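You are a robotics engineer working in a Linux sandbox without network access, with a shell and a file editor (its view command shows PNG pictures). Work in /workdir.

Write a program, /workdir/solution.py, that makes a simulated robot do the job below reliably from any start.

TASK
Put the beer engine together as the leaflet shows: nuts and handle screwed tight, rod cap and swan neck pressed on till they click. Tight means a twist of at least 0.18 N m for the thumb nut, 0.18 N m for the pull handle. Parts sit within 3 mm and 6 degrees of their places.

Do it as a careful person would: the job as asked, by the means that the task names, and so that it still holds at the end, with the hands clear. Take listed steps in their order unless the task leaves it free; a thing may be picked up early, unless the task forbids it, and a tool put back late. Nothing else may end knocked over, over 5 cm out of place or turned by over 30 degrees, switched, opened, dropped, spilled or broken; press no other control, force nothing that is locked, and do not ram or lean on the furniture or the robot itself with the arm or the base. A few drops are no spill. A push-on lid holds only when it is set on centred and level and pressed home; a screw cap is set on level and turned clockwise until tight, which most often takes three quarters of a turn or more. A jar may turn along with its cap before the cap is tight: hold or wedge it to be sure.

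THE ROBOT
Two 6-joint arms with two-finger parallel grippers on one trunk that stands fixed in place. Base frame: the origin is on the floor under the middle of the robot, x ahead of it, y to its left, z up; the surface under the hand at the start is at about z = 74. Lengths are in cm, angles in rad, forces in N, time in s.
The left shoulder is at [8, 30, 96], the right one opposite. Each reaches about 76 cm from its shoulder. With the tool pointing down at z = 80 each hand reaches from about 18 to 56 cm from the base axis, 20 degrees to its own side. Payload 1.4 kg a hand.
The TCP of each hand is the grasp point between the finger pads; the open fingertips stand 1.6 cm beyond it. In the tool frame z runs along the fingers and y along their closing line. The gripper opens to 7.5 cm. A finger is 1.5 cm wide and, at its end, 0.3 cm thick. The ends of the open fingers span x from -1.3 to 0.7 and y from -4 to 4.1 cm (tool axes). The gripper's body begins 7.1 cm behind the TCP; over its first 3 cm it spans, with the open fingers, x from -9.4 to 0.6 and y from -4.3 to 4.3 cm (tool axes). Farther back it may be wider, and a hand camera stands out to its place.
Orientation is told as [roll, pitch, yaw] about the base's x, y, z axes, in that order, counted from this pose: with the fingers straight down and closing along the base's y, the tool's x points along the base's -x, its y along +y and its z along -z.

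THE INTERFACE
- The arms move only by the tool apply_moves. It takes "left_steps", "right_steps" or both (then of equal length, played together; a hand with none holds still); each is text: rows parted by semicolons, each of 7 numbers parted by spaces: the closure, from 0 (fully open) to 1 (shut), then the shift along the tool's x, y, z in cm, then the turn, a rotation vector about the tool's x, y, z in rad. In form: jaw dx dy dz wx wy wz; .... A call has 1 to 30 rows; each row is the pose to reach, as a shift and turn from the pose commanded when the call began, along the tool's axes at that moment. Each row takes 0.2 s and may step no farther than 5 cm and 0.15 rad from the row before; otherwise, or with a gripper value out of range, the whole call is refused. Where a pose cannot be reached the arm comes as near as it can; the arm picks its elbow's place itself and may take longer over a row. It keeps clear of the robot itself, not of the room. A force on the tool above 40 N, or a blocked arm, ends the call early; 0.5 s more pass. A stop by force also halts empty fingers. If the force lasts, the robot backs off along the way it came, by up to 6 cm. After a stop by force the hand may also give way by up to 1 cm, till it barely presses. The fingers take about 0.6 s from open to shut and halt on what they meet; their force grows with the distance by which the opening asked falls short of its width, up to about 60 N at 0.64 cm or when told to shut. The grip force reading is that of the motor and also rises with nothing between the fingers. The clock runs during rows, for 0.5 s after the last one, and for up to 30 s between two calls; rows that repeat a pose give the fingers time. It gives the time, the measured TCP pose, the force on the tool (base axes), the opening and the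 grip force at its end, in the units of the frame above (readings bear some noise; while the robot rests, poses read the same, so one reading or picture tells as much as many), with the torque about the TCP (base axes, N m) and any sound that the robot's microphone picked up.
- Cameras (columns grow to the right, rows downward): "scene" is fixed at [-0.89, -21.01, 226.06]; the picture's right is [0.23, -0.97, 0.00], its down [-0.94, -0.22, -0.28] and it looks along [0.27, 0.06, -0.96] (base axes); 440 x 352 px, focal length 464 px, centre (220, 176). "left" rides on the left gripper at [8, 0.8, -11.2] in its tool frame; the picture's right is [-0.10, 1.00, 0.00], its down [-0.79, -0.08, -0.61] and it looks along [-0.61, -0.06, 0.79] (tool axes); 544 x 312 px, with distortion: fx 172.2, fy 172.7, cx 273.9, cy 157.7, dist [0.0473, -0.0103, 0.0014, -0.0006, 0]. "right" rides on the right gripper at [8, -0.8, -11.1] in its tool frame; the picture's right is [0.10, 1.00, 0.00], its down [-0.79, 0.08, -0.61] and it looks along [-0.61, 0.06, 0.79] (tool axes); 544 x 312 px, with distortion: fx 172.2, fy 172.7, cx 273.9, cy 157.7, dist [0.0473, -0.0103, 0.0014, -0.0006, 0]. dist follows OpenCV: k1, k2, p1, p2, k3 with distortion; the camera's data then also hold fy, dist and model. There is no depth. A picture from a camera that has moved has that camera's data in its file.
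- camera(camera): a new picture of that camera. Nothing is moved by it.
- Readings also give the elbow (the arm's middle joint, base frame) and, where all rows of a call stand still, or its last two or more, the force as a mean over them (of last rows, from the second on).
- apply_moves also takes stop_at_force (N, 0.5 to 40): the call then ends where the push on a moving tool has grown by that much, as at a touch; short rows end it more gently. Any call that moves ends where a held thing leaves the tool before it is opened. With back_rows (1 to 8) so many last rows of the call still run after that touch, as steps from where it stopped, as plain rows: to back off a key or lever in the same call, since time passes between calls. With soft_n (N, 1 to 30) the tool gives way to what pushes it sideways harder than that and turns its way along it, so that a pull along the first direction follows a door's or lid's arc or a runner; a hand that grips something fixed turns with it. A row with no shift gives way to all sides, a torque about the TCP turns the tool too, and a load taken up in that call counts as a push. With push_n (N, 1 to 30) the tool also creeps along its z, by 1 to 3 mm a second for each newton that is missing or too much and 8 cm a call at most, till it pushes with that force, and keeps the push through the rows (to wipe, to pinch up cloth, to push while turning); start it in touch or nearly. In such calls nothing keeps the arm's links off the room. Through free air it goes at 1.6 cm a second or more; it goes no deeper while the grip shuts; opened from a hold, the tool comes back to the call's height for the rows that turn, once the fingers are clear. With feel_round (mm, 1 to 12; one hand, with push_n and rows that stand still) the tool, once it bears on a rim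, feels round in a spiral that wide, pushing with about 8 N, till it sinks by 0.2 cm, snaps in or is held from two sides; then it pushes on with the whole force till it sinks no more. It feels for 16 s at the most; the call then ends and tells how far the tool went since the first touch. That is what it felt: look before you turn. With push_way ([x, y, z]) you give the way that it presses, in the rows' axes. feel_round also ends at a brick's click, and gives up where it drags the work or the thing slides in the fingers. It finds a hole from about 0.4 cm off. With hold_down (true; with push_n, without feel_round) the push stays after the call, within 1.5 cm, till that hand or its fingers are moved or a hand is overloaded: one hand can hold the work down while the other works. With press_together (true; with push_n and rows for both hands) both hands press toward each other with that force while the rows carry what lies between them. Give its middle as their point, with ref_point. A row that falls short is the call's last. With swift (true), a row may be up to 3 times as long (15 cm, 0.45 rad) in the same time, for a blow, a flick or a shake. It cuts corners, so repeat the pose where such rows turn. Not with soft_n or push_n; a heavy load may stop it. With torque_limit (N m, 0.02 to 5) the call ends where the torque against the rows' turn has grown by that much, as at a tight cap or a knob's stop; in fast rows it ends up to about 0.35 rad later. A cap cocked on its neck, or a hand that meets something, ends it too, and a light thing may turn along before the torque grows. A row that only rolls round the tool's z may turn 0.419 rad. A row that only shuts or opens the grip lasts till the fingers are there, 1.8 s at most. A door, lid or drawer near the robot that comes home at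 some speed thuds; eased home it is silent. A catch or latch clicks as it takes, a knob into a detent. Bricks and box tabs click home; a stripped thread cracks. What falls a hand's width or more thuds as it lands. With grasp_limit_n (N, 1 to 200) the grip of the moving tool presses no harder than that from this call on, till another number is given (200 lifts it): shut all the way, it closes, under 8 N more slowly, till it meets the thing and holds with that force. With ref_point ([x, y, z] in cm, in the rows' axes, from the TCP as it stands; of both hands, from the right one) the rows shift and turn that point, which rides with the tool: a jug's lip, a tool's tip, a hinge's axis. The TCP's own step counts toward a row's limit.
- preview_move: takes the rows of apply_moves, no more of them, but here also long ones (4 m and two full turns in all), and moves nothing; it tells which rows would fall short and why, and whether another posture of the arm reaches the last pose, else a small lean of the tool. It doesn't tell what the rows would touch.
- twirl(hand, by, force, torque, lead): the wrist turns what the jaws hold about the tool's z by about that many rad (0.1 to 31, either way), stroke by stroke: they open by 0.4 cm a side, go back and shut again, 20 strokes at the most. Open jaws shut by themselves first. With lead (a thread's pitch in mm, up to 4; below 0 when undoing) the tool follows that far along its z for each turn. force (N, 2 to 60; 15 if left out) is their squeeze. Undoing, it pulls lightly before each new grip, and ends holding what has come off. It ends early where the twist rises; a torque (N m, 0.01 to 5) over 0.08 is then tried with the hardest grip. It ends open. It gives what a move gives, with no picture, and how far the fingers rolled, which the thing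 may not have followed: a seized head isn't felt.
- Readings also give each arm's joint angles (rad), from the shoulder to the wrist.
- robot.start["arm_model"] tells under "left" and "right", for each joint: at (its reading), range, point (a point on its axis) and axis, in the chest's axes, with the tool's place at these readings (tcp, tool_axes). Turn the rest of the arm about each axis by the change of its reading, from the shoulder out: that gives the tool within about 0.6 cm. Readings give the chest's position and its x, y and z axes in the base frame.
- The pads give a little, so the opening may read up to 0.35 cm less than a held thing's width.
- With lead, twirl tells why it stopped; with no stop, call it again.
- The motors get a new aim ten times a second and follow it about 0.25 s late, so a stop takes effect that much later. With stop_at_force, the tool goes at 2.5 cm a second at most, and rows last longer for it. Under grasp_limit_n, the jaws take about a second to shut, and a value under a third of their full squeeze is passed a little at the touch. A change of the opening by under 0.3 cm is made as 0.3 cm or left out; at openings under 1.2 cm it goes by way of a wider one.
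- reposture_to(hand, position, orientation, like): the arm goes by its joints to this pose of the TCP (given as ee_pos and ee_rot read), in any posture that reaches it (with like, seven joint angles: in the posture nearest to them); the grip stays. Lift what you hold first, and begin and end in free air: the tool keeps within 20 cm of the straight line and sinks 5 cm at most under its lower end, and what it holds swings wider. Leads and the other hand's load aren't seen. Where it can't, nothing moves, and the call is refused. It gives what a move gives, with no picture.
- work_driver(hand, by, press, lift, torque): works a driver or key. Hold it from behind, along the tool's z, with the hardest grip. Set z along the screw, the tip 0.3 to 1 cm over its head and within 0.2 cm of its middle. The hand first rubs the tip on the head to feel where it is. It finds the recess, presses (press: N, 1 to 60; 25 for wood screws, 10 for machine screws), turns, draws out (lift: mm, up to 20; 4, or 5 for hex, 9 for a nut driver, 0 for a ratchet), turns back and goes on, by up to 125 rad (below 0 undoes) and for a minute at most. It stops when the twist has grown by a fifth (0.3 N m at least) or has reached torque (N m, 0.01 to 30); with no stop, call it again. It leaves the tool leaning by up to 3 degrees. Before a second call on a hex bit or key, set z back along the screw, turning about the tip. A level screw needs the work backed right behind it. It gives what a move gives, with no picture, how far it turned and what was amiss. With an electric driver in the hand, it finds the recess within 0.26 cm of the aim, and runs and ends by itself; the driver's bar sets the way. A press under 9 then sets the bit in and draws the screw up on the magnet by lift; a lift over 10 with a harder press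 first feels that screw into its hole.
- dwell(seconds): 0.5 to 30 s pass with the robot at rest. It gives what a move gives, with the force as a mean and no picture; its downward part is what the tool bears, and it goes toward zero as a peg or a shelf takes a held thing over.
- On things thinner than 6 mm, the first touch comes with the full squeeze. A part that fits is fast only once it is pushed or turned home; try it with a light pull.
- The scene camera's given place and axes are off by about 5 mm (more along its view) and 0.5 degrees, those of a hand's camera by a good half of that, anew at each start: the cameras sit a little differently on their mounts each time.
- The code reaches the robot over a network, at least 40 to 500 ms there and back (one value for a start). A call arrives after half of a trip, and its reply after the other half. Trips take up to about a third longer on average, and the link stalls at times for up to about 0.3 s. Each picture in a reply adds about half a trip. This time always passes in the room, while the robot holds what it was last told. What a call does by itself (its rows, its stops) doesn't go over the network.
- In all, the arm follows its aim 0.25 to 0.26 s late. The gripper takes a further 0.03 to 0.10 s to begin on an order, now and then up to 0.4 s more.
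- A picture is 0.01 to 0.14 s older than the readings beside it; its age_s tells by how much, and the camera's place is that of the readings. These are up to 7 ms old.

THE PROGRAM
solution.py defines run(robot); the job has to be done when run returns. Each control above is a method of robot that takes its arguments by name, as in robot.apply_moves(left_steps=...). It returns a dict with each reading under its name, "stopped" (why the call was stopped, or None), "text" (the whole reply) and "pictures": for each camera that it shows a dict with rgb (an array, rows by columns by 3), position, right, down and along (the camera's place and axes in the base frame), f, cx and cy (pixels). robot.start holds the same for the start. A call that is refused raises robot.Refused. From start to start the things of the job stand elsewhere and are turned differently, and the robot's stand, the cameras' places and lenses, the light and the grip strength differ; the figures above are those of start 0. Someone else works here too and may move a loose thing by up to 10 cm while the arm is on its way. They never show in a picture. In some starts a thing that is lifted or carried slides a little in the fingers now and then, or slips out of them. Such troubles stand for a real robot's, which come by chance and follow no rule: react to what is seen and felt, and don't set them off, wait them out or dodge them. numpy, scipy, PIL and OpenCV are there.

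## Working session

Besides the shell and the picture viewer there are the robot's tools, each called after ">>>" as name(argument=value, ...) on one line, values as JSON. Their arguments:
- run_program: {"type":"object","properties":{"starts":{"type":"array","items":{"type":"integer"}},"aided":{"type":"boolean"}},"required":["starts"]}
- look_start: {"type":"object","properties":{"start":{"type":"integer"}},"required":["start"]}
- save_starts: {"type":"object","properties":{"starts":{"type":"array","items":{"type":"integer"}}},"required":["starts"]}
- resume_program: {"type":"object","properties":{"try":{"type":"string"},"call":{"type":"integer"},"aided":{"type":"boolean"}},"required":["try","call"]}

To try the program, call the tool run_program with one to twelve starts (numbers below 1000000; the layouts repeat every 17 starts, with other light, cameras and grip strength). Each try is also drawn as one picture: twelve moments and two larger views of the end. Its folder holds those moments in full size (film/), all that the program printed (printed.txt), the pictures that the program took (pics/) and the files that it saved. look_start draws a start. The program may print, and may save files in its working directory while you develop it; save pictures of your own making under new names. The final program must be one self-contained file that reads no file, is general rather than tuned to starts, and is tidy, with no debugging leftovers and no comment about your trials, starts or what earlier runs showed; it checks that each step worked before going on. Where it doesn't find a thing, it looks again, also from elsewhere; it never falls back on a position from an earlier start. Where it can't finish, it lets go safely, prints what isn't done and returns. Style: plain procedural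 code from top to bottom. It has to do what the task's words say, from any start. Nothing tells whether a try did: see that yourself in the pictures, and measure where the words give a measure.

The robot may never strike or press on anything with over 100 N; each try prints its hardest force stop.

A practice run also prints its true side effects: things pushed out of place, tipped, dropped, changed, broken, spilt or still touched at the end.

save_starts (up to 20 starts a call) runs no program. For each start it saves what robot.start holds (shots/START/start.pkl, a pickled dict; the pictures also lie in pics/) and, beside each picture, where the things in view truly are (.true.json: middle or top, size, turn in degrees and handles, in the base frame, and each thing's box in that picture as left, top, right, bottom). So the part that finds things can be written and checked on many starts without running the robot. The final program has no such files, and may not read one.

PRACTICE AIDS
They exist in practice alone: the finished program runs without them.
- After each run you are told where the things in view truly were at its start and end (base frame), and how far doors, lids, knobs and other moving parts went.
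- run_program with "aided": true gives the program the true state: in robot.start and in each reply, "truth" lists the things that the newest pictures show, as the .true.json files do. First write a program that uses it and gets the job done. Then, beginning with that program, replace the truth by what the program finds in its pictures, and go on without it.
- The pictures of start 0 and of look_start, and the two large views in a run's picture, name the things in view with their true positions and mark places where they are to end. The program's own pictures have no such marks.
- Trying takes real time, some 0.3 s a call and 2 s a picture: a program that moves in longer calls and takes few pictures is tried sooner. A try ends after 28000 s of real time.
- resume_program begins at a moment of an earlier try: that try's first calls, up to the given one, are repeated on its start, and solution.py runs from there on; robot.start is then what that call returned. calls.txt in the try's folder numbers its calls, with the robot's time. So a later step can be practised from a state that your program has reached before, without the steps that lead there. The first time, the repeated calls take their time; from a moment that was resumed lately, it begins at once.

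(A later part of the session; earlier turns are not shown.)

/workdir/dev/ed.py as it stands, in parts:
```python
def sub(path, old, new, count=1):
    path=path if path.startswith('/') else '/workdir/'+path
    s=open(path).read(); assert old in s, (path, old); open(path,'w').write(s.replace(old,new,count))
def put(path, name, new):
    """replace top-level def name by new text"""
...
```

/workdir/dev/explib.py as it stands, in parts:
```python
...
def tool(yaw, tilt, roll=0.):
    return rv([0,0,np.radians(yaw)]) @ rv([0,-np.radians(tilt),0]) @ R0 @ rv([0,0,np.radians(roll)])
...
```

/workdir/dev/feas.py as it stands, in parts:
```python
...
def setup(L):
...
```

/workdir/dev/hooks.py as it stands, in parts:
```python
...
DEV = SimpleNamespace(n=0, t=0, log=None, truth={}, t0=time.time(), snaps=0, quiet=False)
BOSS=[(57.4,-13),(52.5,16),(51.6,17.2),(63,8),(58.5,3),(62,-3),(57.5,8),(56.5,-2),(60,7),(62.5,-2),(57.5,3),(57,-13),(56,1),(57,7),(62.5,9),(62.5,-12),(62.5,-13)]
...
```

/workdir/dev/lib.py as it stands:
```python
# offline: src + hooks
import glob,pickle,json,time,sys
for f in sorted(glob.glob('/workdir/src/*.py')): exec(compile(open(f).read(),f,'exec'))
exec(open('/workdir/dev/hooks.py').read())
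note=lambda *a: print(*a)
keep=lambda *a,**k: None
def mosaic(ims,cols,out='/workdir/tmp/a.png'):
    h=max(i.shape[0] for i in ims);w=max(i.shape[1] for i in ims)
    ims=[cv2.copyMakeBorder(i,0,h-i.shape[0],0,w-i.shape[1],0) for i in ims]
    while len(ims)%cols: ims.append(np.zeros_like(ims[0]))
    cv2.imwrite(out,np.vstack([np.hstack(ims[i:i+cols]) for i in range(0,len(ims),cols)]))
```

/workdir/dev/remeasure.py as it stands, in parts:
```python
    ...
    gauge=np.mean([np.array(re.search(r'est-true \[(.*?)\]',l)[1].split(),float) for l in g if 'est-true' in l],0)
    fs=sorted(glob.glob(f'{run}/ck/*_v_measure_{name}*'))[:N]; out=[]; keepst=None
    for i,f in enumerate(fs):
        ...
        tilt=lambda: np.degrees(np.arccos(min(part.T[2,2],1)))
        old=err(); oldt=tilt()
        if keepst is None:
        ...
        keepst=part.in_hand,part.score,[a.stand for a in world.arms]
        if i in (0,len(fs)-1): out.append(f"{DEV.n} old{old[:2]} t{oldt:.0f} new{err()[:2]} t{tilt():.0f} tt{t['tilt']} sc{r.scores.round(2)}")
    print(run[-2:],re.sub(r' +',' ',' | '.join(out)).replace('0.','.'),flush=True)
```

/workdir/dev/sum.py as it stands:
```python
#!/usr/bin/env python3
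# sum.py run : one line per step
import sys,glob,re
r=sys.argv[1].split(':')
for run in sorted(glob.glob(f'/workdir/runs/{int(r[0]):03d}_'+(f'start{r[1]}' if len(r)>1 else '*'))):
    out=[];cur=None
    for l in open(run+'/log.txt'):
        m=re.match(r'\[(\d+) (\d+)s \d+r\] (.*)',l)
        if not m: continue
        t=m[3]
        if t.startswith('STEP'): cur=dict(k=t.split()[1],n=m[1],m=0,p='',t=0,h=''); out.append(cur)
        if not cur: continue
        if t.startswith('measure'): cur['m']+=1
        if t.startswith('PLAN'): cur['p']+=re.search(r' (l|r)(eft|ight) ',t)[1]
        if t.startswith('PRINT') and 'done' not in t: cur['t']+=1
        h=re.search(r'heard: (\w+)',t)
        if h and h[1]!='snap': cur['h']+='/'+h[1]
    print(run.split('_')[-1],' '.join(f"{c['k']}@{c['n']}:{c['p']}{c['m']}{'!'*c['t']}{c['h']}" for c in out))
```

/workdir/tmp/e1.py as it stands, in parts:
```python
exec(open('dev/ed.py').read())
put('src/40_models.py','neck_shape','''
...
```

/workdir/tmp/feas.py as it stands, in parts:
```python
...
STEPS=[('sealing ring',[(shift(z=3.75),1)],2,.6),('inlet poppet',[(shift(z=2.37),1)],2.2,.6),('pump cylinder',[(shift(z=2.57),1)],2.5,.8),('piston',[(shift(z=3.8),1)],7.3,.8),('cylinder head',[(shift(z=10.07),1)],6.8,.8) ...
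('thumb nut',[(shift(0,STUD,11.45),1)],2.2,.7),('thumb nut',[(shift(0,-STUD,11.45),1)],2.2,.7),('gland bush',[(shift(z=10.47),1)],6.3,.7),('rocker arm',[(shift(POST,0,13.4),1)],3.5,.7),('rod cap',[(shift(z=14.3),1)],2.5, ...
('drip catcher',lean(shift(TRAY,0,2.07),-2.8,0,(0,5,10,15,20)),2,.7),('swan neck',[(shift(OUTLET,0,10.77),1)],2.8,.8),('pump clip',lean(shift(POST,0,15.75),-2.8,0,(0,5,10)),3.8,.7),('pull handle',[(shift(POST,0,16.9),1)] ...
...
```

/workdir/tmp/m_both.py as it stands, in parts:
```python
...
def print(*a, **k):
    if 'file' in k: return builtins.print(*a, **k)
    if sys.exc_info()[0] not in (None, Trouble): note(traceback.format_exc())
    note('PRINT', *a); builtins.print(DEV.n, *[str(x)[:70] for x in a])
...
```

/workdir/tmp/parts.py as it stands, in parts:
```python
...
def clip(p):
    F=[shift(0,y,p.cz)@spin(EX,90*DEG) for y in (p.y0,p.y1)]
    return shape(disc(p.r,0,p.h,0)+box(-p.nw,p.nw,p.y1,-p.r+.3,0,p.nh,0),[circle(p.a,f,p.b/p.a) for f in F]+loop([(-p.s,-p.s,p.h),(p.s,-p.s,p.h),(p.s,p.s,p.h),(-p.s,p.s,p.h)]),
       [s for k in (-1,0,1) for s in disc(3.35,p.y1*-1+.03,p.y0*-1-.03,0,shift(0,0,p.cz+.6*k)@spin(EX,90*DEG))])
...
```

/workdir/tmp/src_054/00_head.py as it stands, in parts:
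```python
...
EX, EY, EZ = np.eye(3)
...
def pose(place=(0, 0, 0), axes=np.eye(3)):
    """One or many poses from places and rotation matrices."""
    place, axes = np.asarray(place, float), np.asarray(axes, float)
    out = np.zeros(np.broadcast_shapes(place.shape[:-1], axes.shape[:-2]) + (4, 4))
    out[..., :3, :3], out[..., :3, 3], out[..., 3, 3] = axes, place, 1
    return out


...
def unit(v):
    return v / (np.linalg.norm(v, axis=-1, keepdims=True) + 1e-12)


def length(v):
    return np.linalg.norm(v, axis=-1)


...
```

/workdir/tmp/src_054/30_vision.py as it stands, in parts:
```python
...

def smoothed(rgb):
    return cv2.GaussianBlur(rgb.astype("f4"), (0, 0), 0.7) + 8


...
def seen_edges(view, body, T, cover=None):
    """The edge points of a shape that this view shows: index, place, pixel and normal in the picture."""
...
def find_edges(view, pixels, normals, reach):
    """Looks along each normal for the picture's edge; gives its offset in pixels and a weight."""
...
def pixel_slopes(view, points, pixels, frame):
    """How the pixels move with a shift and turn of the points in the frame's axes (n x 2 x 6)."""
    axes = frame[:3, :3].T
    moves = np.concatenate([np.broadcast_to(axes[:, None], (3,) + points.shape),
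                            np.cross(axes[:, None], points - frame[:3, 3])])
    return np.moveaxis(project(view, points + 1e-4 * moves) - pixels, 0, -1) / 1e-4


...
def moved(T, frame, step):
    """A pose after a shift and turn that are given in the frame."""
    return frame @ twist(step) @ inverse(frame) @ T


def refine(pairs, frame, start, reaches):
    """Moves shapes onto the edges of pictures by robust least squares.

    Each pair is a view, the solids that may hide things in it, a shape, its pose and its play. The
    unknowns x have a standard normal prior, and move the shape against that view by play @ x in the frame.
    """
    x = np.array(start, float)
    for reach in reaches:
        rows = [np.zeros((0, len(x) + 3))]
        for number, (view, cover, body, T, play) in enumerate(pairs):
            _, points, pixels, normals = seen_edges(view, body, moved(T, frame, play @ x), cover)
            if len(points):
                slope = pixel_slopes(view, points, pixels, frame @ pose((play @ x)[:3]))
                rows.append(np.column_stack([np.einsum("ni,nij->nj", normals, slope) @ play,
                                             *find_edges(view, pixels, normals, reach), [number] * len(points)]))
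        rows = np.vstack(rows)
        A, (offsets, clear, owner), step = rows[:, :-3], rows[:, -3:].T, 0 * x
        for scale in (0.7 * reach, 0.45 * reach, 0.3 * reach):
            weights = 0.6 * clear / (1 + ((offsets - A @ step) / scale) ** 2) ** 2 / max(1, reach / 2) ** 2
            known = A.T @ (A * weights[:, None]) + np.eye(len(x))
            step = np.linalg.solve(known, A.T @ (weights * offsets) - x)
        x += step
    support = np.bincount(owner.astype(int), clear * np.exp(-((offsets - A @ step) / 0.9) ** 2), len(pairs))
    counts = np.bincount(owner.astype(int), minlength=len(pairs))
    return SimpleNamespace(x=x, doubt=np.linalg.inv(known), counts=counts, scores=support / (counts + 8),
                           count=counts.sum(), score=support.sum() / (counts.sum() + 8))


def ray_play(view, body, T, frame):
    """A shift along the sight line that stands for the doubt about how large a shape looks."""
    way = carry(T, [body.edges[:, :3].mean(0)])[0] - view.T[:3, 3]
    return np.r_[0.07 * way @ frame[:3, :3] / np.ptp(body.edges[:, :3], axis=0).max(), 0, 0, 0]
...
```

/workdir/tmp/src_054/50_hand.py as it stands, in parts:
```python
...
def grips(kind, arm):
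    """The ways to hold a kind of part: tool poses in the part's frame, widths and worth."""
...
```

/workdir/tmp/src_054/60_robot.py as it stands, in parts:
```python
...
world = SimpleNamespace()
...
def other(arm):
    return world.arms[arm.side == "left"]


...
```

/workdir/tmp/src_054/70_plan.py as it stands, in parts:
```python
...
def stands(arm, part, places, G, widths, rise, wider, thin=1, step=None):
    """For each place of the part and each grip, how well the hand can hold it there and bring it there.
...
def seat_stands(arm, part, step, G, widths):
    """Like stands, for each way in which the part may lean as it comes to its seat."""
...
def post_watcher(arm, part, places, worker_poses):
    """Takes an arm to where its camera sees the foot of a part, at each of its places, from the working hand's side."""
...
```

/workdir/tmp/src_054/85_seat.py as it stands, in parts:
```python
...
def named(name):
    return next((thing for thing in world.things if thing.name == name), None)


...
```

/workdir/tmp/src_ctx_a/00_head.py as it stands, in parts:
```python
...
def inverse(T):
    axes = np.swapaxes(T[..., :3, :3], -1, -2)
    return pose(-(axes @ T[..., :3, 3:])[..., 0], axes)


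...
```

```bash
cd /workdir && sed -e "s#old=err(); oldt=tilt()#old=err(); oldt=tilt(); yw=lambda: np.degrees(heading(part.T))-t['yaw']; oldy=yw()#" -e "s#t{oldt:.0f} new#t{oldt:.0f} y{oldy:.1f} new#" -e "s#t{tilt():.0f} tt#t{tilt():.0f} y{yw():.1f} tt#" dev/remeasure.py > tmp/rm2.py; (OMP_NUM_THREADS=1 python3 tmp/rm2.py '054_start[45]*' swan 6 > tmp/o1.txt 2>&1 &  OMP_NUM_THREADS=1 python3 tmp/rm2.py '054_start6*' swan 6 > tmp/o2.txt 2>&1; wait); cat tmp/o1.txt tmp/o2.txt
```

```text
43 1006 old[-.13 .06] t2 y.9 new[-.2 .04] t1 y1.8 tt2 sc[.44 .46 .25 .43 .29 .41] | 1024 old[-.13 -.01] t0 y-.1 new[-.17 -.03] t2 y.3 tt4 sc[.47 .51 .36 .43 .28 .31]
54 902 old[-.34 .08] t3 y-1.4 new[-.37 .09] t2 y-.9 tt2 sc[.37 .44 .38 .45 .33 .53] | 920 old[-.43 .21] t0 y-1.0 new[-.41 .13] t1 y-.3 tt4 sc[.37 .41 .51 .45 .32 .52]
55 1472 old[-.2 .03] t0 y.3 new[-.15 -.04] t1 y.4 tt2 sc[.35 .48 .33 .37 .26 .45] | 1490 old[-.24 .08] t1 y-.6 new[-.15 -.01] t1 y-.9 tt2 sc[.36 .45 .41 .36 .24 .45]
56 982 old[-.17 -.05] t2 y-.5 new[-.16 -.08] t0 y-.6 tt3 sc[.39 .48 . .39 .27 .32] | 1000 old[-.08 -.05] t0 y-1.7 new[-.11 -.05] t1 y-1.7 tt4 sc[.45 .45 .27 .4 .36 .29]
57 
59 928 old[-.26 -.12] t1 y.4 new[-.23 -.14] t2 y.1 tt1 sc[.45 .48 .41 .46 .35 .48] | 950 old[-.16 .03] t1 y-.3 new[-.11 -.01] t2 y-1.1 tt1 sc[.39 .54 .43 .43 .21 .47]
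60 984 old[-.21 .18] t1 y-.4 new[-.16 .08] t1 y-.1 tt3 sc[.46 .46 .38 .39 .22 .35] | 1004 old[-.14 .01] t1 y-2.1 new[-.16 -.03] t2 y-1.1 tt4 sc[.48 .49 .45 .4 .33 .32]
61 
62 864 old[ .09 -.28] t1 y-2.2 new[ .06 -.3 ] t1 y-1.5 tt5 sc[.41 .41 .41 .4 .24 .38] | 887 old[-.08 -.02] t0 y-.3 new[-.1 -.01] t0 y-.3 tt1 sc[.43 .45 .43 .42 .44 .4 ]
65 903 old[-.16 -.18] t1 y2.0 new[-.21 -.14] t1 y2.3 tt2 sc[.4 .47 .41 .39 .24 .52] | 925 old[-.16 -.08] t2 y1.4 new[-.22 -.06] t2 y.9 tt0 sc[.43 .42 .42 .4 .34 .51]
66 831 old[ .03 -.12] t3 y-.6 new[ .02 -.13] t4 y-.3 tt5 sc[.44 .39 .46 .4 .27 .36] | 854 old[-.17 -.03] t2 y.2 new[-.18 -.04] t1 y.3 tt1 sc[.49 .51 .44 .39 .41 .39]
67 924 old[-.12 -.06] t4 y1.4 new[-.15 -.05] t4 y1.2 tt4 sc[.44 .48 .41 .32 .33 .42] | 945 old[-.03 -.05] t1 y1.8 new[-.07 -.05] t0 y1.6 tt0 sc[.43 .47 .49 .33 .46 .45]
```

```bash
cd /workdir && cat tmp/ny.py; python3 tmp/ny.py 052; python3 tmp/errs.py 12 '0[45][0-9]' | tail -40; cat dev/feas.py
```

```text
import glob,re,sys
for r in sys.argv[1:]:
  for run in sorted(glob.glob(f'runs/{r}_*')):
    out=[]
    for l in open(run+'/log.txt'):
        if 'swan neck' in l:
            if 'PLAN' in l: out.append('|'+re.search(r'tilt.*',l)[0].replace('  ',' '))
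            elif 'SEATED' in l: out.append('S')
            elif re.search('measure|CHECK',l):
                m=re.search(r'true tilt (\S+) yaw (\S+)',l); e=re.search(r'\] yaw(\S+)',l)
                if m: out.append(f"{float(m[2])+90:.0f}({float(e[1]):.0f})")
    if out: print(run[5:],' '.join(out[:3]+(['..']+out[-6:] if len(out)>9 else out[3:])))
052_start18 |tilt 55 az 30 G [ 0.5 -0.87 9.08] 0(-1) 0(-0) 0(-0) 1(0) 1(0) S 1(0) 1(-0)
052_start22 |tilt 80 az 30 G [ 0.36 -0.63 8.42] 0(0) -1(-0) .. 0(0) 0(-0) 1(1) S 1(0) 1(-0)
052_start23 |tilt 55 az 30 G [ 0.5 -0.87 9.08] -2(-2) 0(-1) 0(-0) 1(-0) 1(0) S 1(0) 1(-0)
052_start25 |tilt 60 az 30 G [ 0.52 -0.91 6.49] -3(-1) -2(-1) .. 0(-0) 0(0) 0(-1) S 0(-1) 0(-0)
052_start30 |tilt 55 az 30 G [ 0.5 -0.87 9.08] -1(-0) 0(0) 0(0) 0(0) S 1(1) 1(0)
052_start34 |tilt 55 az 30 G [ 0.5 -0.87 9.08] -2(-1) -1(0) -1(0) -2(0) -1(0) S -1(0) -1(-0)
052_start36 |tilt 55 az 30 G [ 0.5 -0.87 9.08] 0(-1) 0(-0) 1(-0) 1(-0) 2(0) S 2(1) 2(0)
052_start37 |tilt 60 az 30 G [ 0.52 -0.91 6.49] 2(1) 0(0) .. 1(0) 0(-0) 0(0) S 1(1) 1(-0)
052_start41 |tilt 65 az 30 G [ 0.36 -0.62 6.11] 0(2) -2(-0) .. -1(0) -1(-0) -2(-1) S -1(-1) -1(-1)
052_start44 |tilt 60 az 30 G [ 0.52 -0.91 6.49] -1(0) -2(-0) .. -1(0) -1(0) -1(-0) S -1(-0) -1(-1)
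052_start45 |tilt 60 az 30 G [ 0.52 -0.91 6.49] 1(-1) 2(-0) 2(-0) 2(-4) 5(0) S 5(1) 5(2)
052_start48 |tilt 60 az 30 G [ 0.52 -0.91 6.49] 1(-1) 2(-0) .. 1(-0) 1(0) 2(1) S 2(2) 2(0)
047:17 r 50 az 75 z6.6 n 5 load [-0.39 +0.46] first [-0.07 +0.13] third [-0.18 +0.06] mean [-0.11 +0.02] [.38 .12 .25 .39 .39 .34] [237 45 40 949 218 176]
047:20 l 60 az 30 z6.1 n 11 load [-0.53 +0.11] first [-0.26 -0.05] third [-0.19 +0.14] mean [-0.21 +0.11] [.39 .24 .47 .4 .27 .48] [501 113 135 772 44 121]
047:24 l 60 az 30 z6.1 n 7 load [-0.47 +0.02] first [-0.10 -0.02] third [-0.08 +0.02] mean [-0.08 -0.02] [.42 .23 .55 .34 .3 .43] [533 123 144 766 47 118]
047:26 l 80 az 30 z8.4 n 7 load [-0.44 -0.06] first [-0.10 -0.21] third [-0.12 -0.16] mean [-0.11 -0.13] [.42 .37 .42 .42 .24 .51] [321 184 67 893 85 138]
047:27 l 60 az 30 z6.1 n 6 load [-0.46 +0.33] first [-0.36 +0.19] third [-0.33 +0.20] mean [-0.32 +0.23] [.42 .27 .48 .38 .19 .48] [471 135 129 796 58 121]
047:28 r 60 az 75 z8.9 n 7 load [-0.01 -0.10] first [-0.09 +0.09] third [+0.01 +0.16] mean [-0.04 +0.14] [.38 .32 .23 .48 .44 .48] [149 75 34 978 168 172]
047:29 l 60 az 30 z6.1 n 11 load [-0.57 +1.13] first [-0.36 +0.62] third [-0.26 +0.81] mean [-0.29 +0.60] [.5 .29 .47 .35 .11 .45] [445 174 130 781 61 116]
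047:31 l 65 az 30 z n 6 load [-0.27 -0.01] first [-0.03 -0.20] third [-0.06 -0.12] mean [-0.08 -0.07] [.4 .35 .34 .37 .13 .43] [478 147 117 766 60 119]
047:32 r 55 az 60 z6.5 n 6 load [+0.32 +0.30] first [+0.10 +0.18] third [+0.14 +0.26] mean [+0.10 +0.21] [.44 .28 .3 .46 .43 .44] [302 70 61 982 223 175]
047:33 r 55 az 60 z6.5 n 7 load [-0.28 +0.17] first [-0.06 +0.01] third [-0.12 -0.03] mean [-0.08 +0.04] [.44 .32 .34 .43 .36 .44] [ 307 66 59 1009 132 171]
051:26 l 80 az 30 z8.4 n 8 load [-0.39 +0.04] first [-0.23 +0.05] third [-0.14 -0.05] mean [-0.13 -0.05] [.44 .34 .38 .46 .32 .47] [ 305 189 63 1069 80 138]
052:18 l 55 az 30 z9.0 n 6 load [-0.47 +0.15] first [-0.24 -0.01] third [-0.27 +0.04] mean [-0.23 +0.03] [.42 .41 .45 .33 .19 .47] [435 166 96 918 120 140]
052:22 l 80 az 30 z8.4 n 22 load [-0.31 -0.10] first [-0.19 -0.01] third [-0.28 +0.13] mean [-0.33 +0.24] [.42 .33 .28 .35 .18 .29] [ 280 181 59 1309 126 131]
052:22 l 90 az -0 z n 8 load [-0.46 +0.14] first [-0.21 +0.05] third [-0.15 +0.07] mean [-0.10 +0.04] [.37 .26 .41 .41 .19 .44] [ 384 168 192 1166 87 132]
052:23 l 55 az 30 z9.0 n 6 load [-0.48 +0.21] first [-0.31 -0.00] third [-0.22 -0.03] mean [-0.32 +0.02] [.37 .34 .38 .45 .18 .49] [404 178 100 917 110 141]
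052:25 l 60 az 30 z6.4 n 14 load [-0.60 +0.39] first [-0.41 +0.31] third [-0.43 +0.40] mean [-0.46 +0.39] [.35 .33 .38 .35 .17 .28] [ 553 131 145 1338 61 185]
052:25 l 65 az -0 z n 10 load [-0.13 -0.22] first [-0.11 -0.20] third [-0.16 -0.05] mean [-0.15 -0.08] [.41 .28 .41 .4 .3 .51] [656 130 186 922 121 141]
052:30 l 55 az 30 z9.0 n 5 load [-0.39 +0.23] first [-0.20 -0.07] third [-0.31 +0.08] mean [-0.26 +0.04] [.42 .45 .39 .41 .22 .51] [300 167 68 880 122 144]
052:34 r 55 az 30 z9.0 n 6 load [-0.12 +0.07] first [-0.15 -0.05] third [-0.14 -0.09] mean [-0.14 -0.08] [.4 .38 .44 .37 .36 .45] [260 145 74 887 196 198]
052:36 l 55 az 30 z9.0 n 6 load [-0.46 +0.21] first [-0.25 -0.04] third [-0.25 -0.05] mean [-0.25 -0.04] [.41 .38 .49 .45 .24 .51] [389 168 85 877 118 144]
052:37 l 60 az 30 z6.4 n 9 load [-0.53 +0.27] first [-0.39 +0.23] third [-0.34 +0.24] mean [-0.32 +0.34] [.37 .31 .5 .43 .13 .44] [ 500 137 122 1346 99 176]
052:41 l 65 az 30 z6.1 n 9 load [-0.78 +0.49] first [-0.33 +0.24] third [-0.37 +0.24] mean [-0.29 +0.16] [.46 .32 .46 .45 .22 .49] [ 395 145 128 1262 75 137]
052:44 l 60 az 30 z6.4 n 10 load [-0.64 +0.53] first [-0.56 +0.46] third [-0.50 +0.48] mean [-0.47 +0.54] [.41 .31 .45 .4 .18 .31] [ 514 137 135 1341 52 187]
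052:45 r 60 az 30 z6.4 n 6 load [-0.04 -0.22] first [+0.15 -0.49] third [+0.19 -0.44] mean [+0.08 -0.16] [.39 .35 .43 .34 .18 .28] [ 456 100 130 1005 113 199]
052:48 l 60 az 30 z6.4 n 18 load [-0.09 -0.33] first [+0.12 -0.36] third [+0.11 -0.34] mean [+0.05 -0.23] [.39 .26 .45 .41 .26 .38] [ 479 116 125 1347 112 177]
054:43 l 80 az 30 z8.4 n 17 load [-0.41 +0.14] first [-0.13 +0.08] third [-0.19 +0.04] mean [-0.05 -0.11] [.49 .42 .39 .43 .26 .35] [ 348 181 58 1328 127 154]
054:54 l 60 az 30 z8.9 n 33 load [-0.37 +0.03] first [-0.33 +0.08] third [-0.37 +0.08] mean [-0.41 +0.19] [.37 .3 .39 .45 .3 .53] [ 361 183 83 1273 134 152]
054:55 l 55 az 30 z9.0 n 23 load [-0.39 +0.05] first [-0.19 +0.03] third [-0.23 +0.04] mean [-0.27 +0.08] [.37 .37 .37 .37 .24 .46] [ 410 164 95 1265 127 150]
054:55 l 55 az 30 z9.0 n 9 load [-0.35 -0.06] first [-0.25 -0.09] third [-0.29 -0.02] mean [-0.28 -0.01] [.35 .37 .4 .35 .24 .47] [413 178 97 830 117 138]
054:56 l 80 az 30 z8.4 n 45 load [-0.21 -0.15] first [-0.16 -0.04] third [-0.05 -0.04] mean [-0.01 -0.14] [.46 .37 .32 .4 .29 .27] [ 257 177 66 1293 137 164]
054:56 r 55 az 30 z9.0 n 7 load [-0.18 +0.11] first [-0.05 -0.15] third [-0.10 -0.15] mean [-0.09 -0.12] [.45 .37 .41 .38 .45 .33] [279 128 84 998 221 199]
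054:59 l 80 az 30 z8.4 n 7 load [-0.21 -0.18] first [-0.25 -0.10] third [-0.23 -0.05] mean [-0.19 -0.02] [.45 .41 .38 .45 .39 .48] [ 298 182 59 1025 77 135]
054:59 l 90 az 30 z n 8 load [+0.11 -0.47] first [-0.15 -0.09] third [-0.10 -0.02] mean [-0.16 -0.01] [.38 .35 .49 .43 .27 .52] [371 142 96 900 52 134]
054:60 l 80 az 30 z8.4 n 49 load [-0.58 +0.24] first [-0.19 +0.20] third [-0.18 +0.19] mean [-0.05 -0.03] [.48 .38 .43 .39 .19 .38] [ 370 170 76 1337 120 148]
054:60 r 55 az 30 z9.0 n 6 load [-0.10 +0.02] first [-0.03 +0.01] third [-0.05 -0.06] mean [-0.05 -0.06] [.41 .39 .36 .35 .4 .48] [303 136 82 816 237 193]
054:62 r 60 az 30 z8.9 n 6 load [-0.21 +0.04] first [+0.08 -0.26] third [+0.02 -0.13] mean [+0.01 -0.14] [.44 .35 .41 .4 .31 .37] [262 139 72 998 124 198]
054:65 l 55 az 30 z9.0 n 6 load [-0.41 -0.02] first [-0.14 -0.16] third [-0.17 -0.14] mean [-0.13 -0.12] [.39 .36 .43 .4 .27 .52] [431 155 92 899 104 140]
054:66 r 55 az 30 z9.0 n 7 load [-0.09 +0.09] first [+0.04 -0.12] third [-0.02 -0.08] mean [-0.06 -0.07] [.53 .4 .42 .4 .35 .37] [ 244 121 81 1000 122 200]
054:67 r 55 az 30 z9.0 n 7 load [-0.34 +0.24] first [-0.11 -0.05] third [-0.13 -0.10] mean [-0.08 -0.07] [.44 .39 .4 .34 .33 .43] [389 135 98 835 207 196]
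054:67 r 55 az 30 z9.0 n 6 load [+0.16 -0.06] first [-0.08 -0.11] third [-0.09 -0.10] mean [-0.06 -0.09] [.44 .43 .38 .33 .33 .42] [414 139 95 849 221 195]
# feas.py layouts(comma|all) steps(comma|all)
exec(open('/workdir/dev/lib.py').read())
note=lambda *a: None
def setup(L):
    s=pickle.load(open(f'/workdir/shots/{L}/start.pkl','rb'))
    world.arms=[new_arm(side,s) for side in ('left','right')]
    world.engine=pose((*BOSS[L],74))@spin(EZ,-90*DEG)
    tr={}
    for c in ('scene','left','right'):
        d=json.load(open(f'/workdir/shots/{L}/pics/000_{c}.true.json')); d=d['things'] if isinstance(d,dict) else d
        for t in d: tr[t['name'],tuple(t['centre'])]=t
    world.things=things_of(list(tr.values()))
VERB=0
def brief(m):
    T=inverse(world.engine)@m.place@m.G
    return f"{m.arm.side[0]}{m.score:.2f}t{np.degrees(np.arccos(np.clip(-T[2,2],-1,1))):.0f}"+(f"a{np.degrees(np.arctan2(-T[0,2],T[1,2])):.0f}w{m.width}" if VERB else '')
if __name__=='__main__':
  Ls=range(17) if sys.argv[1]=='all' else map(int,sys.argv[1].split(',')); Ks=range(15) if sys.argv[2]=='all' else list(map(int,sys.argv[2].split(','))); VERB=len(Ks)<6
  for L in Ls:
    setup(L); out=[]; t0=time.time()
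    for k,step in enumerate(STEPS):
        part=[t for t in world.things if t.name==step.name and not t.placed][0]
        if k in Ks:
            txt=[]
            try:
                for n in range(4):
                    m=plan_move(part,step); txt.append(brief(m))
                    if m.final: break
                    part.T=m.place; part.lift=2.5*EZ
            except Trouble: txt.append('NONE')
            out.append(f'{k}:'+'>'.join(txt))
        part.placed=True; part.T=world.engine@step.seat
    print(L,' '.join(out),f'{time.time()-t0:.0f}s',flush=True)
  import resource; print('rss',resource.getrusage(0).ru_maxrss//1000)
```

```bash
cd /workdir && cp src/30_vision.py tmp/30_old.py && cat > tmp/e2.py <<'E'
exec(open('dev/ed.py').read())
put('src/30_vision.py','refine','''
def refine(pairs, frame, start, reaches):
    """Moves shapes onto the edges of pictures by robust least squares.

    Each pair is a view, the solids that may hide things in it, a shape, its pose and its play. The unknowns x have a
    standard normal prior, and move the shape against that view by play @ x in the frame. In each pair, round solids may
    also look a little thicker or thinner than they are.
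    """
    n, x = len(start), np.r_[start, np.zeros(len(pairs))]
    for reach in reaches:
        rows = [np.zeros((0, len(x) + 3))]
        for number, (view, cover, body, T, play) in enumerate(pairs):
            index, points, pixels, normals = seen_edges(view, body, moved(T, frame, play @ x[:n]), cover)
            if len(points):
                slope = pixel_slopes(view, points, pixels, frame @ pose((play @ x[:n])[:3]))
                flank = np.repeat([0, -SWELL, SWELL], [len(body.edges), len(body.flanks), len(body.flanks)])[index]
                offsets, clear = find_edges(view, pixels + x[n + number] * flank[:, None] * normals, normals, reach)
                rows.append(np.column_stack([np.einsum("ni,nij->nj", normals, slope) @ play, np.outer(flank, np.eye(len(pairs))[number]),
                                             offsets, clear, [number] * len(points)]))
        rows = np.vstack(rows)
        A, (offsets, clear, owner), step = rows[:, :-3], rows[:, -3:].T, 0 * x
        for scale in (0.7 * reach, 0.45 * reach, 0.3 * reach):
            weights = 0.6 * clear / (1 + ((offsets - A @ step) / scale) ** 2) ** 2 / max(1, reach / 2) ** 2
            known = A.T @ (A * weights[:, None]) + np.eye(len(x))
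            step = np.linalg.solve(known, A.T @ (weights * offsets) - x)
        x += step
    support = np.bincount(owner.astype(int), clear * np.exp(-((offsets - A @ step) / 0.9) ** 2), len(pairs))
    counts = np.bincount(owner.astype(int), minlength=len(pairs))
    return SimpleNamespace(x=x[:n], doubt=np.linalg.inv(known), counts=counts, scores=support / (counts + 8),
                           count=counts.sum(), score=support.sum() / (counts.sum() + 8), swell=x[n:] * SWELL)
''')
sub('src/30_vision.py','def smoothed','SWELL = 0.4\n\n\ndef smoothed')
E
python3 tmp/e2.py; sed -i "s#sc{r.scores.round(2)}#sw{r.swell.round(1)}#" tmp/rm2.py;  (OMP_NUM_THREADS=1 python3 tmp/rm2.py '054_start*' swan 6 > tmp/o1.txt 2>&1 &  OMP_NUM_THREADS=1 python3 tmp/rm2.py '052_start*' swan 5 > tmp/o2.txt 2>&1; wait); cat tmp/o1.txt tmp/o2.txt
```

```text
43 1006 old[-.13 .06] t2 y.9 new[-.2 .05] t1 y1.7 tt2 sw[ . .1 . .1 -.2 -. ] | 1024 old[-.13 -.01] t0 y-.1 new[-.19 -.01] t2 y.6 tt4 sw[ . .1 . -. .2 -. ]
54 902 old[-.34 .08] t3 y-1.4 new[-.37 .08] t2 y-.8 tt2 sw[ .1 -.1 -. -. -.1 -. ] | 920 old[-.43 .21] t0 y-1.0 new[-.41 .12] t1 y-.1 tt4 sw[ .1 -.1 -. . .1 . ]
55 1472 old[-.2 .03] t0 y.3 new[-.15 -.07] t0 y.9 tt2 sw[ .1 -.2 . .1 -.1 . ] | 1490 old[-.24 .08] t1 y-.6 new[-.15 -.04] t1 y-.3 tt2 sw[ .1 -.2 -. .1 -.1 . ]
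56 982 old[-.17 -.05] t2 y-.5 new[-.16 -.1 ] t0 y-.3 tt3 sw[ .1 .1 . -. -.1 -. ] | 1000 old[-.08 -.05] t0 y-1.7 new[-.1 -.06] t1 y-1.7 tt4 sw[ . -. . -. -.2 . ]
57 
59 928 old[-.26 -.12] t1 y.4 new[-.2 -.2] t1 y.1 tt1 sw[ .1 .1 . .2 -.2 -.1] | 950 old[-.16 .03] t1 y-.3 new[-.09 -.02] t2 y-1.0 tt1 sw[-. .1 -. .2 -. -. ]
60 984 old[-.21 .18] t1 y-.4 new[-.17 .1 ] t1 y-.1 tt3 sw[-. .1 -. -. -.1 -. ] | 1004 old[-.14 .01] t1 y-2.1 new[-.13 -.05] t3 y-1.1 tt4 sw[ .1 -.1 -. . -.2 -. ]
61 
62 864 old[ .09 -.28] t1 y-2.2 new[ .06 -.3 ] t1 y-1.5 tt5 sw[-. . . -. . .] | 887 old[-.08 -.02] t0 y-.3 new[-.1 -. ] t0 y-.2 tt1 sw[ .1 -. -. -. .1 . ]
65 903 old[-.16 -.18] t1 y2.0 new[-.21 -.15] t1 y2.4 tt2 sw[ .1 -.1 . . -.2 -. ] | 925 old[-.16 -.08] t2 y1.4 new[-.19 -.11] t2 y1.4 tt0 sw[ .1 -.3 -.1 -. -.1 -.1]
66 831 old[ .03 -.12] t3 y-.6 new[-. -.14] t4 y-.1 tt5 sw[-. .1 .1 -. -.1 . ] | 854 old[-.17 -.03] t2 y.2 new[-.19 -.04] t1 y.4 tt1 sw[ .1 .1 . -.1 -. . ]
67 924 old[-.12 -.06] t4 y1.4 new[-.15 -.06] t4 y1.5 tt4 sw[ .1 .1 . -.2 .4 -.1] | 945 old[-.03 -.05] t1 y1.8 new[-.05 -.06] t1 y1.6 tt0 sw[ . . . -.2 -.2 . ]
18 840 old[-.21 -.01] t0 y-.4 new[-.15 -.14] t0 y-.1 tt1 sw[ . -.1 . -.2 -.2 -. ] | 859 old[-.21 .09] t1 y-.2 new[-.11 -.07] t2 y-.3 tt1 sw[ .1 -.1 -. -.2 -.1 -. ]
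22 898 old[-.16 -. ] t1 y.2 new[-.17 .04] t2 y-.4 tt1 sw[-.1 -.1 . . -.1 -. ] | 913 old[-.25 .24] t1 y.7 new[-.19 .13] t1 y.2 tt3 sw[-.1 -. -. . -. -. ]
23 831 old[-.31 -.02] t0 y-.1 new[-.26 -.13] t1 y.7 tt1 sw[ .1 -.2 . . -.1 . ] | 846 old[-.4 .05] t1 y-.6 new[-.29 -.12] t2 y.2 tt0 sw[ .1 -.2 -. . -.2 . ]
25 1077 old[-.39 .28] t1 y2.2 new[-.3 .12] t2 y1.8 tt1 sw[ .2 -.1 .1 -.1 -. -. ] | 1092 old[-.42 .38] t1 y1.7 new[-.35 .23] t1 y1.7 tt2 sw[ .1 . . -.1 -. -. ]
30 890 old[-.17 -.07] t0 y.8 new[-.12 -.15] t0 y1.2 tt1 sw[ . .2 . . -.2 -. ] | 909 old[-.23 .11] t1 y-.2 new[-.14 -.06] t2 y.2 tt0 sw[ .1 -.1 . . -.2 -. ]
34 954 old[-.12 -.07] t2 y1.0 new[-.14 -.1 ] t2 y1.4 tt1 sw[-. -. . -.1 .2 -. ] | 972 old[-.1 -.13] t1 y1.5 new[-.14 -.16] t1 y1.5 tt0 sw[ . -.1 . -.1 .2 -.1]
36 1329 old[-.22 -.03] t1 y-.8 new[-.19 -.2 ] t1 y-.6 tt2 sw[ .1 -.3 . . -.2 -. ] | 1346 old[-.18 -.01] t2 y-1.6 new[-.12 -.16] t2 y-1.5 tt1 sw[ .1 -.1 -. . -.2 -. ]
37 876 old[-.37 .23] t1 y-1.2 new[-.33 .1 ] t1 y-1.2 tt1 sw[ . . -. .1 .1 -. ] | 891 old[-.25 .3 ] t1 y-1.3 new[-.15 .11] t2 y-1.6 tt1 sw[ .1 . . .1 -.2 -.1]
41 875 old[-.31 .24] t1 y1.8 new[-.22 .1 ] t3 y1.4 tt1 sw[ . -. -. .1 .1 -. ] | 890 old[-.25 .13] t1 y.7 new[-.14 -.03] t3 y.5 tt1 sw[ . -.1 -. .1 -.1 -.1]
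44 916 old[-.57 .45] t1 y.8 new[-.41 .26] t3 y-.0 tt1 sw[ . .1 . -.1 -. -.1] | 931 old[-.45 .53] t1 y1.2 new[-.24 .27] t5 y.3 tt2 sw[ .1 -. . -.1 -. -.1]
45 852 old[ .18 -.49] t2 y-1.8 new[-.06 -.26] t7 y.1 tt9 sw[ .1 .1 -.1 . -.1 . ] | 872 old[.01 .16] t1 y-4.5 new[-.15 .02] t2 y.5 tt2 sw[-. . . -.1 -.1 . ]
48 1089 old[ .12 -.37] t2 y-1.7 new[-.12 -.16] t7 y.5 tt11 sw[ .2 -. -. . -. . ] | 1104 old[ .08 -.24] t1 y-.9 new[-.23 .04] t7 y.6 tt9 sw[ .1 .1 -.1 . -. -. ]
```

```bash
cd /workdir && cp tmp/30_old.py src/30_vision.py && cat > tmp/watch.py <<'E'
import sys
src=open('/workdir/dev/feas.py').read().split("if __name__")[0]; exec(src)
route=lambda arm,tool,w,e=3: [tool]
def follow(arm,rows,w=None): DEV.tool=rows[-1]; return True
k=12; step=STEPS[k]
for L in map(int,sys.argv[1].split(',')):
    setup(L)
    for s in STEPS[:k]:
        p=[t for t in world.things if t.name==s.name and not t.placed][0]; p.placed=True; p.T=world.engine@s.seat
    part=named('swan neck'); print('layout',L,BOSS[L],'neck at',part.T[:2,3].round())
    for arm in world.arms:
        G,widths,worth=grips(part.kind,arm)
        score,tools,backs=seat_stands(arm,part,step,G,widths); score=score[0]; tools=tools[0]
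        take=stands(arm,part,part.T[None],G,widths,part.lift,1.4)[0][0]
        T=inverse(world.engine)@tools; az=np.round(np.degrees(np.arctan2(-T[:,0,2],T[:,1,2]))); tilt=np.degrees(np.arccos(np.clip(-T[:,2,2],-1,1)))
        out=[]
        for a in (-45,-30,-15,0,15,30,45):
            s=score*(az==a)*np.maximum(take,.01)*(abs(G[:,2,3]-8.7)<1)
            if s.max()<=0: continue
            i=s.argmax(); arm.load=part; part.in_hand=inverse(G[i]); arm.width=.8
            places=pose(np.outer([1.57,0,3],EZ))@world.engine@step.seat; ts=places@G[i]
            post_watcher(other(arm),part,places[:2],[*ts,pose(backs[0,i])@ts[1]]); arm.load=None
            eye=(DEV.tool@other(arm).mount)[:3,3]; own=(ts[0]@arm.mount)[:3,3]; f=places[0][:3,3]
            a1,a2=unit((f-eye)*(1,1,0)),unit((f-own)*(1,1,0))
            d=world.engine[:3,:3].T@a1
            out.append(f"az{a} t{tilt[i]:.0f} s{score[i]:.2f} tk{take[i]:.1f} d{length(f-eye):.0f} waz{np.degrees(np.arctan2(-d[0],d[1])):.0f}")
        print('  ',arm.side[0],' | '.join(out),flush=True)
E
(OMP_NUM_THREADS=1 python3 tmp/watch.py 3,5,9 > tmp/o1.txt 2>&1 &  OMP_NUM_THREADS=1 python3 tmp/watch.py 4,1,10,16 > tmp/o2.txt 2>&1; wait); cat tmp/o1.txt tmp/o2.txt
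```

```text
layout 3 (63, 8) neck at [57. 33.]
   l az-45 t80 s0.38 tk0.0 d29 waz31 | az-30 t65 s0.39 tk1.0 d29 waz44 | az-15 t60 s0.42 tk1.0 d29 waz57 | az0 t60 s0.46 tk1.0 d36 waz32 | az15 t55 s0.62 tk1.0 d36 waz45 | az30 t60 s0.63 tk1.0 d43 waz33 | az45 t80 s0.45 tk1.0 d52 waz33
   r az0 t90 s0.38 tk0.0 d33 waz-74 | az15 t80 s0.32 tk0.0 d27 waz-63 | az30 t70 s0.30 tk0.0 d27 waz-52 | az45 t70 s0.30 tk0.0 d26 waz-41
layout 5 (62, -3) neck at [64. 26.]
   l az-45 t80 s0.31 tk1.0 d30 waz19 | az-30 t65 s0.37 tk1.0 d29 waz44 | az-15 t60 s0.43 tk1.0 d37 waz20 | az0 t60 s0.51 tk1.0 d36 waz32 | az15 t65 s0.58 tk1.0 d35 waz58 | az30 t80 s0.61 tk1.0 d53 waz21
   r az-30 t90 s0.72 tk0.0 d33 waz-85 | az-15 t70 s0.54 tk0.0 d33 waz-85 | az0 t60 s0.52 tk0.0 d27 waz-74 | az15 t55 s0.50 tk0.0 d27 waz-63 | az30 t55 s0.48 tk0.0 d27 waz-52 | az45 t55 s0.50 tk0.0 d26 waz-41
layout 9 (62.5, -2) neck at [63. 27.]
   l az-45 t80 s0.32 tk0.0 d30 waz19 | az-30 t65 s0.37 tk1.0 d29 waz44 | az-15 t60 s0.43 tk1.0 d37 waz20 | az0 t60 s0.50 tk1.0 d36 waz32 | az15 t65 s0.56 tk1.0 d35 waz58 | az30 t80 s0.61 tk1.0 d53 waz21
   r az-30 t90 s0.68 tk0.0 d34 waz-74 | az-15 t80 s0.53 tk0.0 d34 waz-74 | az0 t65 s0.47 tk0.0 d27 waz-74 | az15 t55 s0.45 tk0.0 d27 waz-63 | az30 t55 s0.46 tk0.0 d26 waz-41 | az45 t55 s0.45 tk0.0 d26 waz-41
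layout 4 (58.5, 3) neck at [60. 37.]
   l az-45 t80 s0.34 tk0.0 d29 waz31 | az-30 t65 s0.37 tk1.0 d29 waz44 | az-15 t60 s0.43 tk1.0 d29 waz57 | az0 t60 s0.50 tk1.0 d36 waz32 | az15 t55 s0.70 tk1.0 d36 waz45 | az30 t55 s0.72 tk1.0 d43 waz33 | az45 t80 s0.26 tk1.0 d52 waz33
   r az-30 t90 s0.50 tk0.0 d34 waz-74 | az-15 t90 s0.65 tk0.0 d34 waz-74 | az0 t65 s0.53 tk0.0 d27 waz-74 | az15 t55 s0.48 tk0.0 d27 waz-63 | az30 t55 s0.49 tk0.0 d26 waz-41 | az45 t55 s0.49 tk0.0 d26 waz-41
layout 1 (52.5, 16) neck at [49. 50.]
   l az-45 t80 s0.47 tk0.0 d36 waz58 | az-30 t65 s0.43 tk1.0 d29 waz57 | az-15 t60 s0.43 tk1.0 d29 waz57 | az0 t60 s0.45 tk1.0 d35 waz58 | az15 t55 s0.60 tk1.0 d35 waz58 | az30 t55 s0.71 tk1.0 d35 waz58 | az45 t50 s0.78 tk1.0 d42 waz58
   r az0 t80 s0.15 tk0.0 d28 waz-74 | az15 t70 s0.35 tk0.0 d27 waz-63 | az30 t65 s0.36 tk0.0 d27 waz-52 | az45 t65 s0.36 tk0.0 d26 waz-41
layout 10 (57.5, 3) neck at [49. 29.]
   l az-45 t80 s0.34 tk0.0 d29 waz31 | az-30 t65 s0.37 tk1.0 d29 waz44 | az-15 t60 s0.43 tk1.0 d29 waz57 | az0 t60 s0.50 tk1.0 d36 waz32 | az15 t55 s0.71 tk1.0 d36 waz45 | az30 t55 s0.80 tk1.0 d43 waz33 | az45 t80 s0.28 tk0.7 d52 waz33
   r az-30 t90 s0.46 tk0.0 d28 waz-85 | az-15 t90 s0.67 tk0.0 d34 waz-74 | az0 t65 s0.53 tk0.0 d27 waz-74 | az15 t55 s0.53 tk0.0 d27 waz-63 | az30 t55 s0.49 tk0.0 d26 waz-41 | az45 t55 s0.49 tk0.0 d26 waz-41
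layout 16 (62.5, -13) neck at [55. 13.]
   l az-45 t80 s0.29 tk0.0 d30 waz7 | az-30 t65 s0.36 tk1.0 d29 waz44 | az-15 t65 s0.37 tk1.0 d29 waz57 | az0 t80 s0.41 tk1.0 d36 waz58 | az15 t80 s0.31 tk1.0 d36 waz58
   r az-45 t90 s0.32 tk0.0 d33 waz-85 | az-30 t65 s0.58 tk0.0 d33 waz-85 | az-15 t80 s0.43 tk0.4 d34 waz-74 | az0 t70 s0.38 tk1.0 d27 waz-74 | az15 t55 s0.49 tk1.0 d27 waz-63 | az30 t55 s0.50 tk1.0 d27 waz-52 | az45 t50 s0.68 tk1.0 d26 waz-41
```

```bash
cd /workdir && for r in runs/0[345]*; do n=$(ls $r/ck/*v_measure_swan* 2>/dev/null | wc -l); [ $n -gt 0 ] && echo "$r $n $(grep 'PLAN swan' $r/log.txt | sed 's/.*neck \(.\)[a-z]* score.*tilt/\1/; s/G.*//' | tr '\n' '|')"; done; df -h /workdir | tail -1
```

```text
runs/034_start9 10 l 65 az -15 |
runs/038_start1 25 l 60 az -0 |l 90 az -0 |r 80 az 45 |l 55 az 30 |
runs/038_start3 6 l 60 az -0 |
runs/038_start5 9 l 65 az -0 |
runs/047_start17 5 r 50 az 75 |
runs/047_start20 11 l 60 az 30 |
runs/047_start24 7 l 60 az 30 |
runs/047_start26 7 l 80 az 30 |
runs/047_start27 6 l 60 az 30 |
runs/047_start28 7 r 60 az 75 |
runs/047_start29 11 l 60 az 30 |
runs/047_start31 6 l 65 az 30 |
runs/047_start32 6 r 55 az 60 |
runs/047_start33 7 r 55 az 60 |
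runs/051_start26 8 l 80 az 30 |
runs/052_start18 6 l 55 az 30 |
runs/052_start22 30 l 80 az 30 |l 90 az -0 |
runs/052_start23 6 l 55 az 30 |
runs/052_start25 24 l 60 az 30 |l 65 az -0 |
runs/052_start30 5 l 55 az 30 |
runs/052_start34 6 r 55 az 30 |
runs/052_start36 6 l 55 az 30 |
runs/052_start37 9 l 60 az 30 |
runs/052_start41 9 l 65 az 30 |
runs/052_start44 10 l 60 az 30 |
runs/052_start45 6 r 60 az 30 |
runs/052_start48 18 l 60 az 30 |
runs/054_start43 17 l 80 az 30 |
runs/054_start54 33 l 60 az 30 |
runs/054_start55 32 l 55 az 30 |l 55 az 30 |
runs/054_start56 52 l 80 az 30 |r 55 az 30 |
runs/054_start59 15 l 60 az 30 |l 80 az 30 |l 90 az 30 |
runs/054_start60 55 l 80 az 30 |r 55 az 30 |
runs/054_start62 6 r 60 az 30 |
runs/054_start65 6 l 55 az 30 |
runs/054_start66 7 r 55 az 30 |
runs/054_start67 13 r 55 az 30 |r 55 az 30 |
/dev/vda        252G   31G   52G  38% /
```

```bash
cd /workdir && sed -i "s#sw{r.swell.round(1)}#n{r.counts}#" tmp/rm2.py; sed -e 's#if i in (0,len(fs)-1): out#out#' -e "s#' | '.join#'\\\\n   '.join#" -e 's#\[:N\]; out#[int(os.environ.get("A",0)):][:N]; out#' tmp/rm2.py > tmp/rm3.py;  (OMP_NUM_THREADS=1 python3 tmp/rm3.py '03[48]_start[9135]' swan 8 > tmp/o1.txt 2>&1 &  (A=22 OMP_NUM_THREADS=1 python3 tmp/rm3.py '052_start22' swan 9;A=14 OMP_NUM_THREADS=1 python3 tmp/rm3.py '052_start25' swan 10) > tmp/o2.txt 2>&1; wait); cat tmp/o1.txt tmp/o2.txt | cut -c1-120
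```

```text
Traceback (most recent call last):
  File "/workdir/tmp/rm3.py", line 20, in <module>
    part.in_hand=inverse(part.move.G)
                         ^^^^^^^^^
AttributeError: 'types.SimpleNamespace' object has no attribute 'move'
22 1013 old[-.19 .05] t2 y-.5 new[-.17 -.02] t2 y-.3 tt4 n[ 446 175 94 1161 76 144]
 1016 old[-.08 .12] t1 y-1.0 new[-.08 . ] t0 y-.6 tt2 n[ 388 162 179 1174 87 131]
 1019 old[-.14 .06] t1 y-1.0 new[-.13 -.04] t0 y-.7 tt2 n[ 401 166 158 1173 86 133]
 1022 old[-.09 .07] t0 y-.5 new[-.09 -.05] t1 y-.4 tt1 n[ 392 177 148 1175 84 134]
 1028 old[-.13 .06] t1 y.5 new[-.11 -.01] t2 y.5 tt1 n[ 369 153 212 1174 97 128]
 1035 old[.01 .05] t2 y-.3 new[-.06 .06] t2 y.3 tt1 n[ 342 131 217 1158 100 122]
 1039 old[ .01 -.05] t1 y-.3 new[-.08 .06] t2 y-.3 tt1 n[ 343 130 211 1159 97 121]
 1041 old[ .01 -.05] t1 y-.7 new[-.09 .08] t2 y-.6 tt1 n[ 342 131 211 1157 97 123]
25 1165 old[-.09 -.23] t1 y-1.0 new[-.12 -.16] t1 y-1.0 tt4 n[641 130 170 920 118 154]
 1168 old[-.15 -.23] t1 y-.4 new[-.18 -.15] t2 y-.6 tt3 n[656 130 185 919 124 141]
 1171 old[-.14 -.08] t2 y-.2 new[-.14 -.02] t2 y-.9 tt2 n[686 131 177 920 129 143]
 1174 old[-.12 -.06] t0 y1.1 new[-.11 .02] t0 y-.5 tt0 n[606 131 175 920 130 143]
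 1180 old[-.16 -.13] t2 y.0 new[-.14 -.03] t1 y-.3 tt2 n[570 123 183 919 124 143]
 1183 old[-.15 -.11] t1 y-.2 new[-.14 -.05] t1 y-.9 tt1 n[687 131 174 920 129 145]
 1186 old[-.18 -.16] t1 y.1 new[-.17 -.04] t0 y-.3 tt0 n[605 131 171 918 131 145]
 1190 old[-.16 -.03] t1 y.3 new[-.14 . ] t1 y-.5 tt1 n[609 115 179 918 109 141]
 1197 old[-.08 .02] t2 y-1.0 new[-.07 -.01] t2 y-.8 tt2 n[679 96 163 918 114 132]
 1200 old[-.06 -.06] t0 y-.7 new[-.03 -.09] t0 y-.0 tt0 n[572 92 141 918 102 132]
```

```bash
cd /workdir && python3 dev/sum.py 54; grep -n "STEP 1[01] " runs/054_start43/log.txt
```

```text
start43 0@71:r4 1@107:l4 2@144:l4 3@181:r8 4@249:rr9 5@324:r6 6@410:rrl6! 7@739:r10 8@808:rr6 9@869:r5 10@904:r5 11@950:l5 12@989:l17 13@1087:rr15 14@1188:r0!!!!!!!!!!/thud
start54 0@77:l3 1@108:ll5! 2@189:l5 3@228:l6 4@276:r7 5@327:l5 6@406:l5 7@624:l9 8@679:rr11 9@768:l5 10@804:r4 11@846:l5 12@884:l33 13@1046:r9 14@1100:r50!!
start55 0@76:ll82!!! 1@502:l5 2@541:ll6! 3@624:l6 4@672:l9 5@733:l6 6@808:l6 7@1114:l13 8@1188:r6 9@1233:lr6! 10@1319:r15 11@1403:l8 12@1454:ll32!/pop 13@1710:rr8 14@1778:r5
start56 0@72:l3 1@108:l4 2@143:ll5! 3@233:l5 4@278:r8 5@333:r5 6@416:l5 7@697:r11 8@761:rr6 9@823:r6 10@861:r10 11@924:l6 12@965:lr52!!/pop 13@1306:rr7 14@1375:r5
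start57 0@71:l4 1@108:l4 2@142:l4 3@180:l6 4@229:rl7 5@297:l5 6@375:l5 7@570:l28! 8@726:r6 9@771:l4 10@804:r6 11@855:l16!!!!!!!!!!!
start59 0@72:rl3 1@121:l6 2@162:l5 3@200:l7 4@260:r8 5@316:l5 6@398:l5 7@572:l14 8@645:rr11 9@736:l8 10@788:r4 11@829:l5 12@868:lll15!!/pop 13@1088:r8 14@1139:r5
start60 0@72:r3 1@106:l4 2@144:l5 3@183:r4 4@227:rr9 5@301:r6 6@386:rr9 7@678:r8 8@732:rr6 9@792:r4 10@827:r6 11@873:ll6! 12@966:lr55!!/pop 13@1316:rr8 14@1386:r13
start61 0@80:l3 1@113:l4 2@148:l6 3@194:l7 4@256:rl7 5@328:l4 6@409:r5 7@615:ll11 8@704:rl8 9@779:l5 10@815:r13 11@893:l25!!!!!!!!!!!
start62 0@71:r3 1@104:ll4 2@160:l5 3@199:r5 4@251:r8 5@305:r4 6@390:r4 7@571:r10 8@632:rr6 9@695:r5 10@731:r12 11@804:l6 12@846:r6 13@899:rr8 14@970:r6
start65 0@77:l3 1@108:l4 2@142:l5 3@182:l7 4@238:rl7 5@308:l4 6@386:l5 7@575:l10 8@638:rl7 9@706:l6 10@746:r10 11@809:l13! 12@885:l6 13@937:rl10 14@1012:rl77!!
start66 0@71:r3 1@102:l5 2@141:l6 3@184:r5 4@231:r7 5@282:r6 6@373:r5 7@530:lr15 8@626:rr6 9@687:r5 10@727:r5 11@771:l6 12@813:r7 13@872:r9 14@922:r14
start67 0@78:r3 1@112:l4 2@151:r5 3@190:r6 4@239:rr9 5@316:r6 6@406:r4 7@606:r12 8@673:rr6 9@736:r5 10@774:r17 11@868:l5 12@907:rr13!/pop 13@1129:rr7 14@1197:r5
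965:[904 1539s 2337r] STEP 10 pivot pin (378, 191)
1011:[950 1584s 2404r] STEP 11 drip catcher (378, 195)
```

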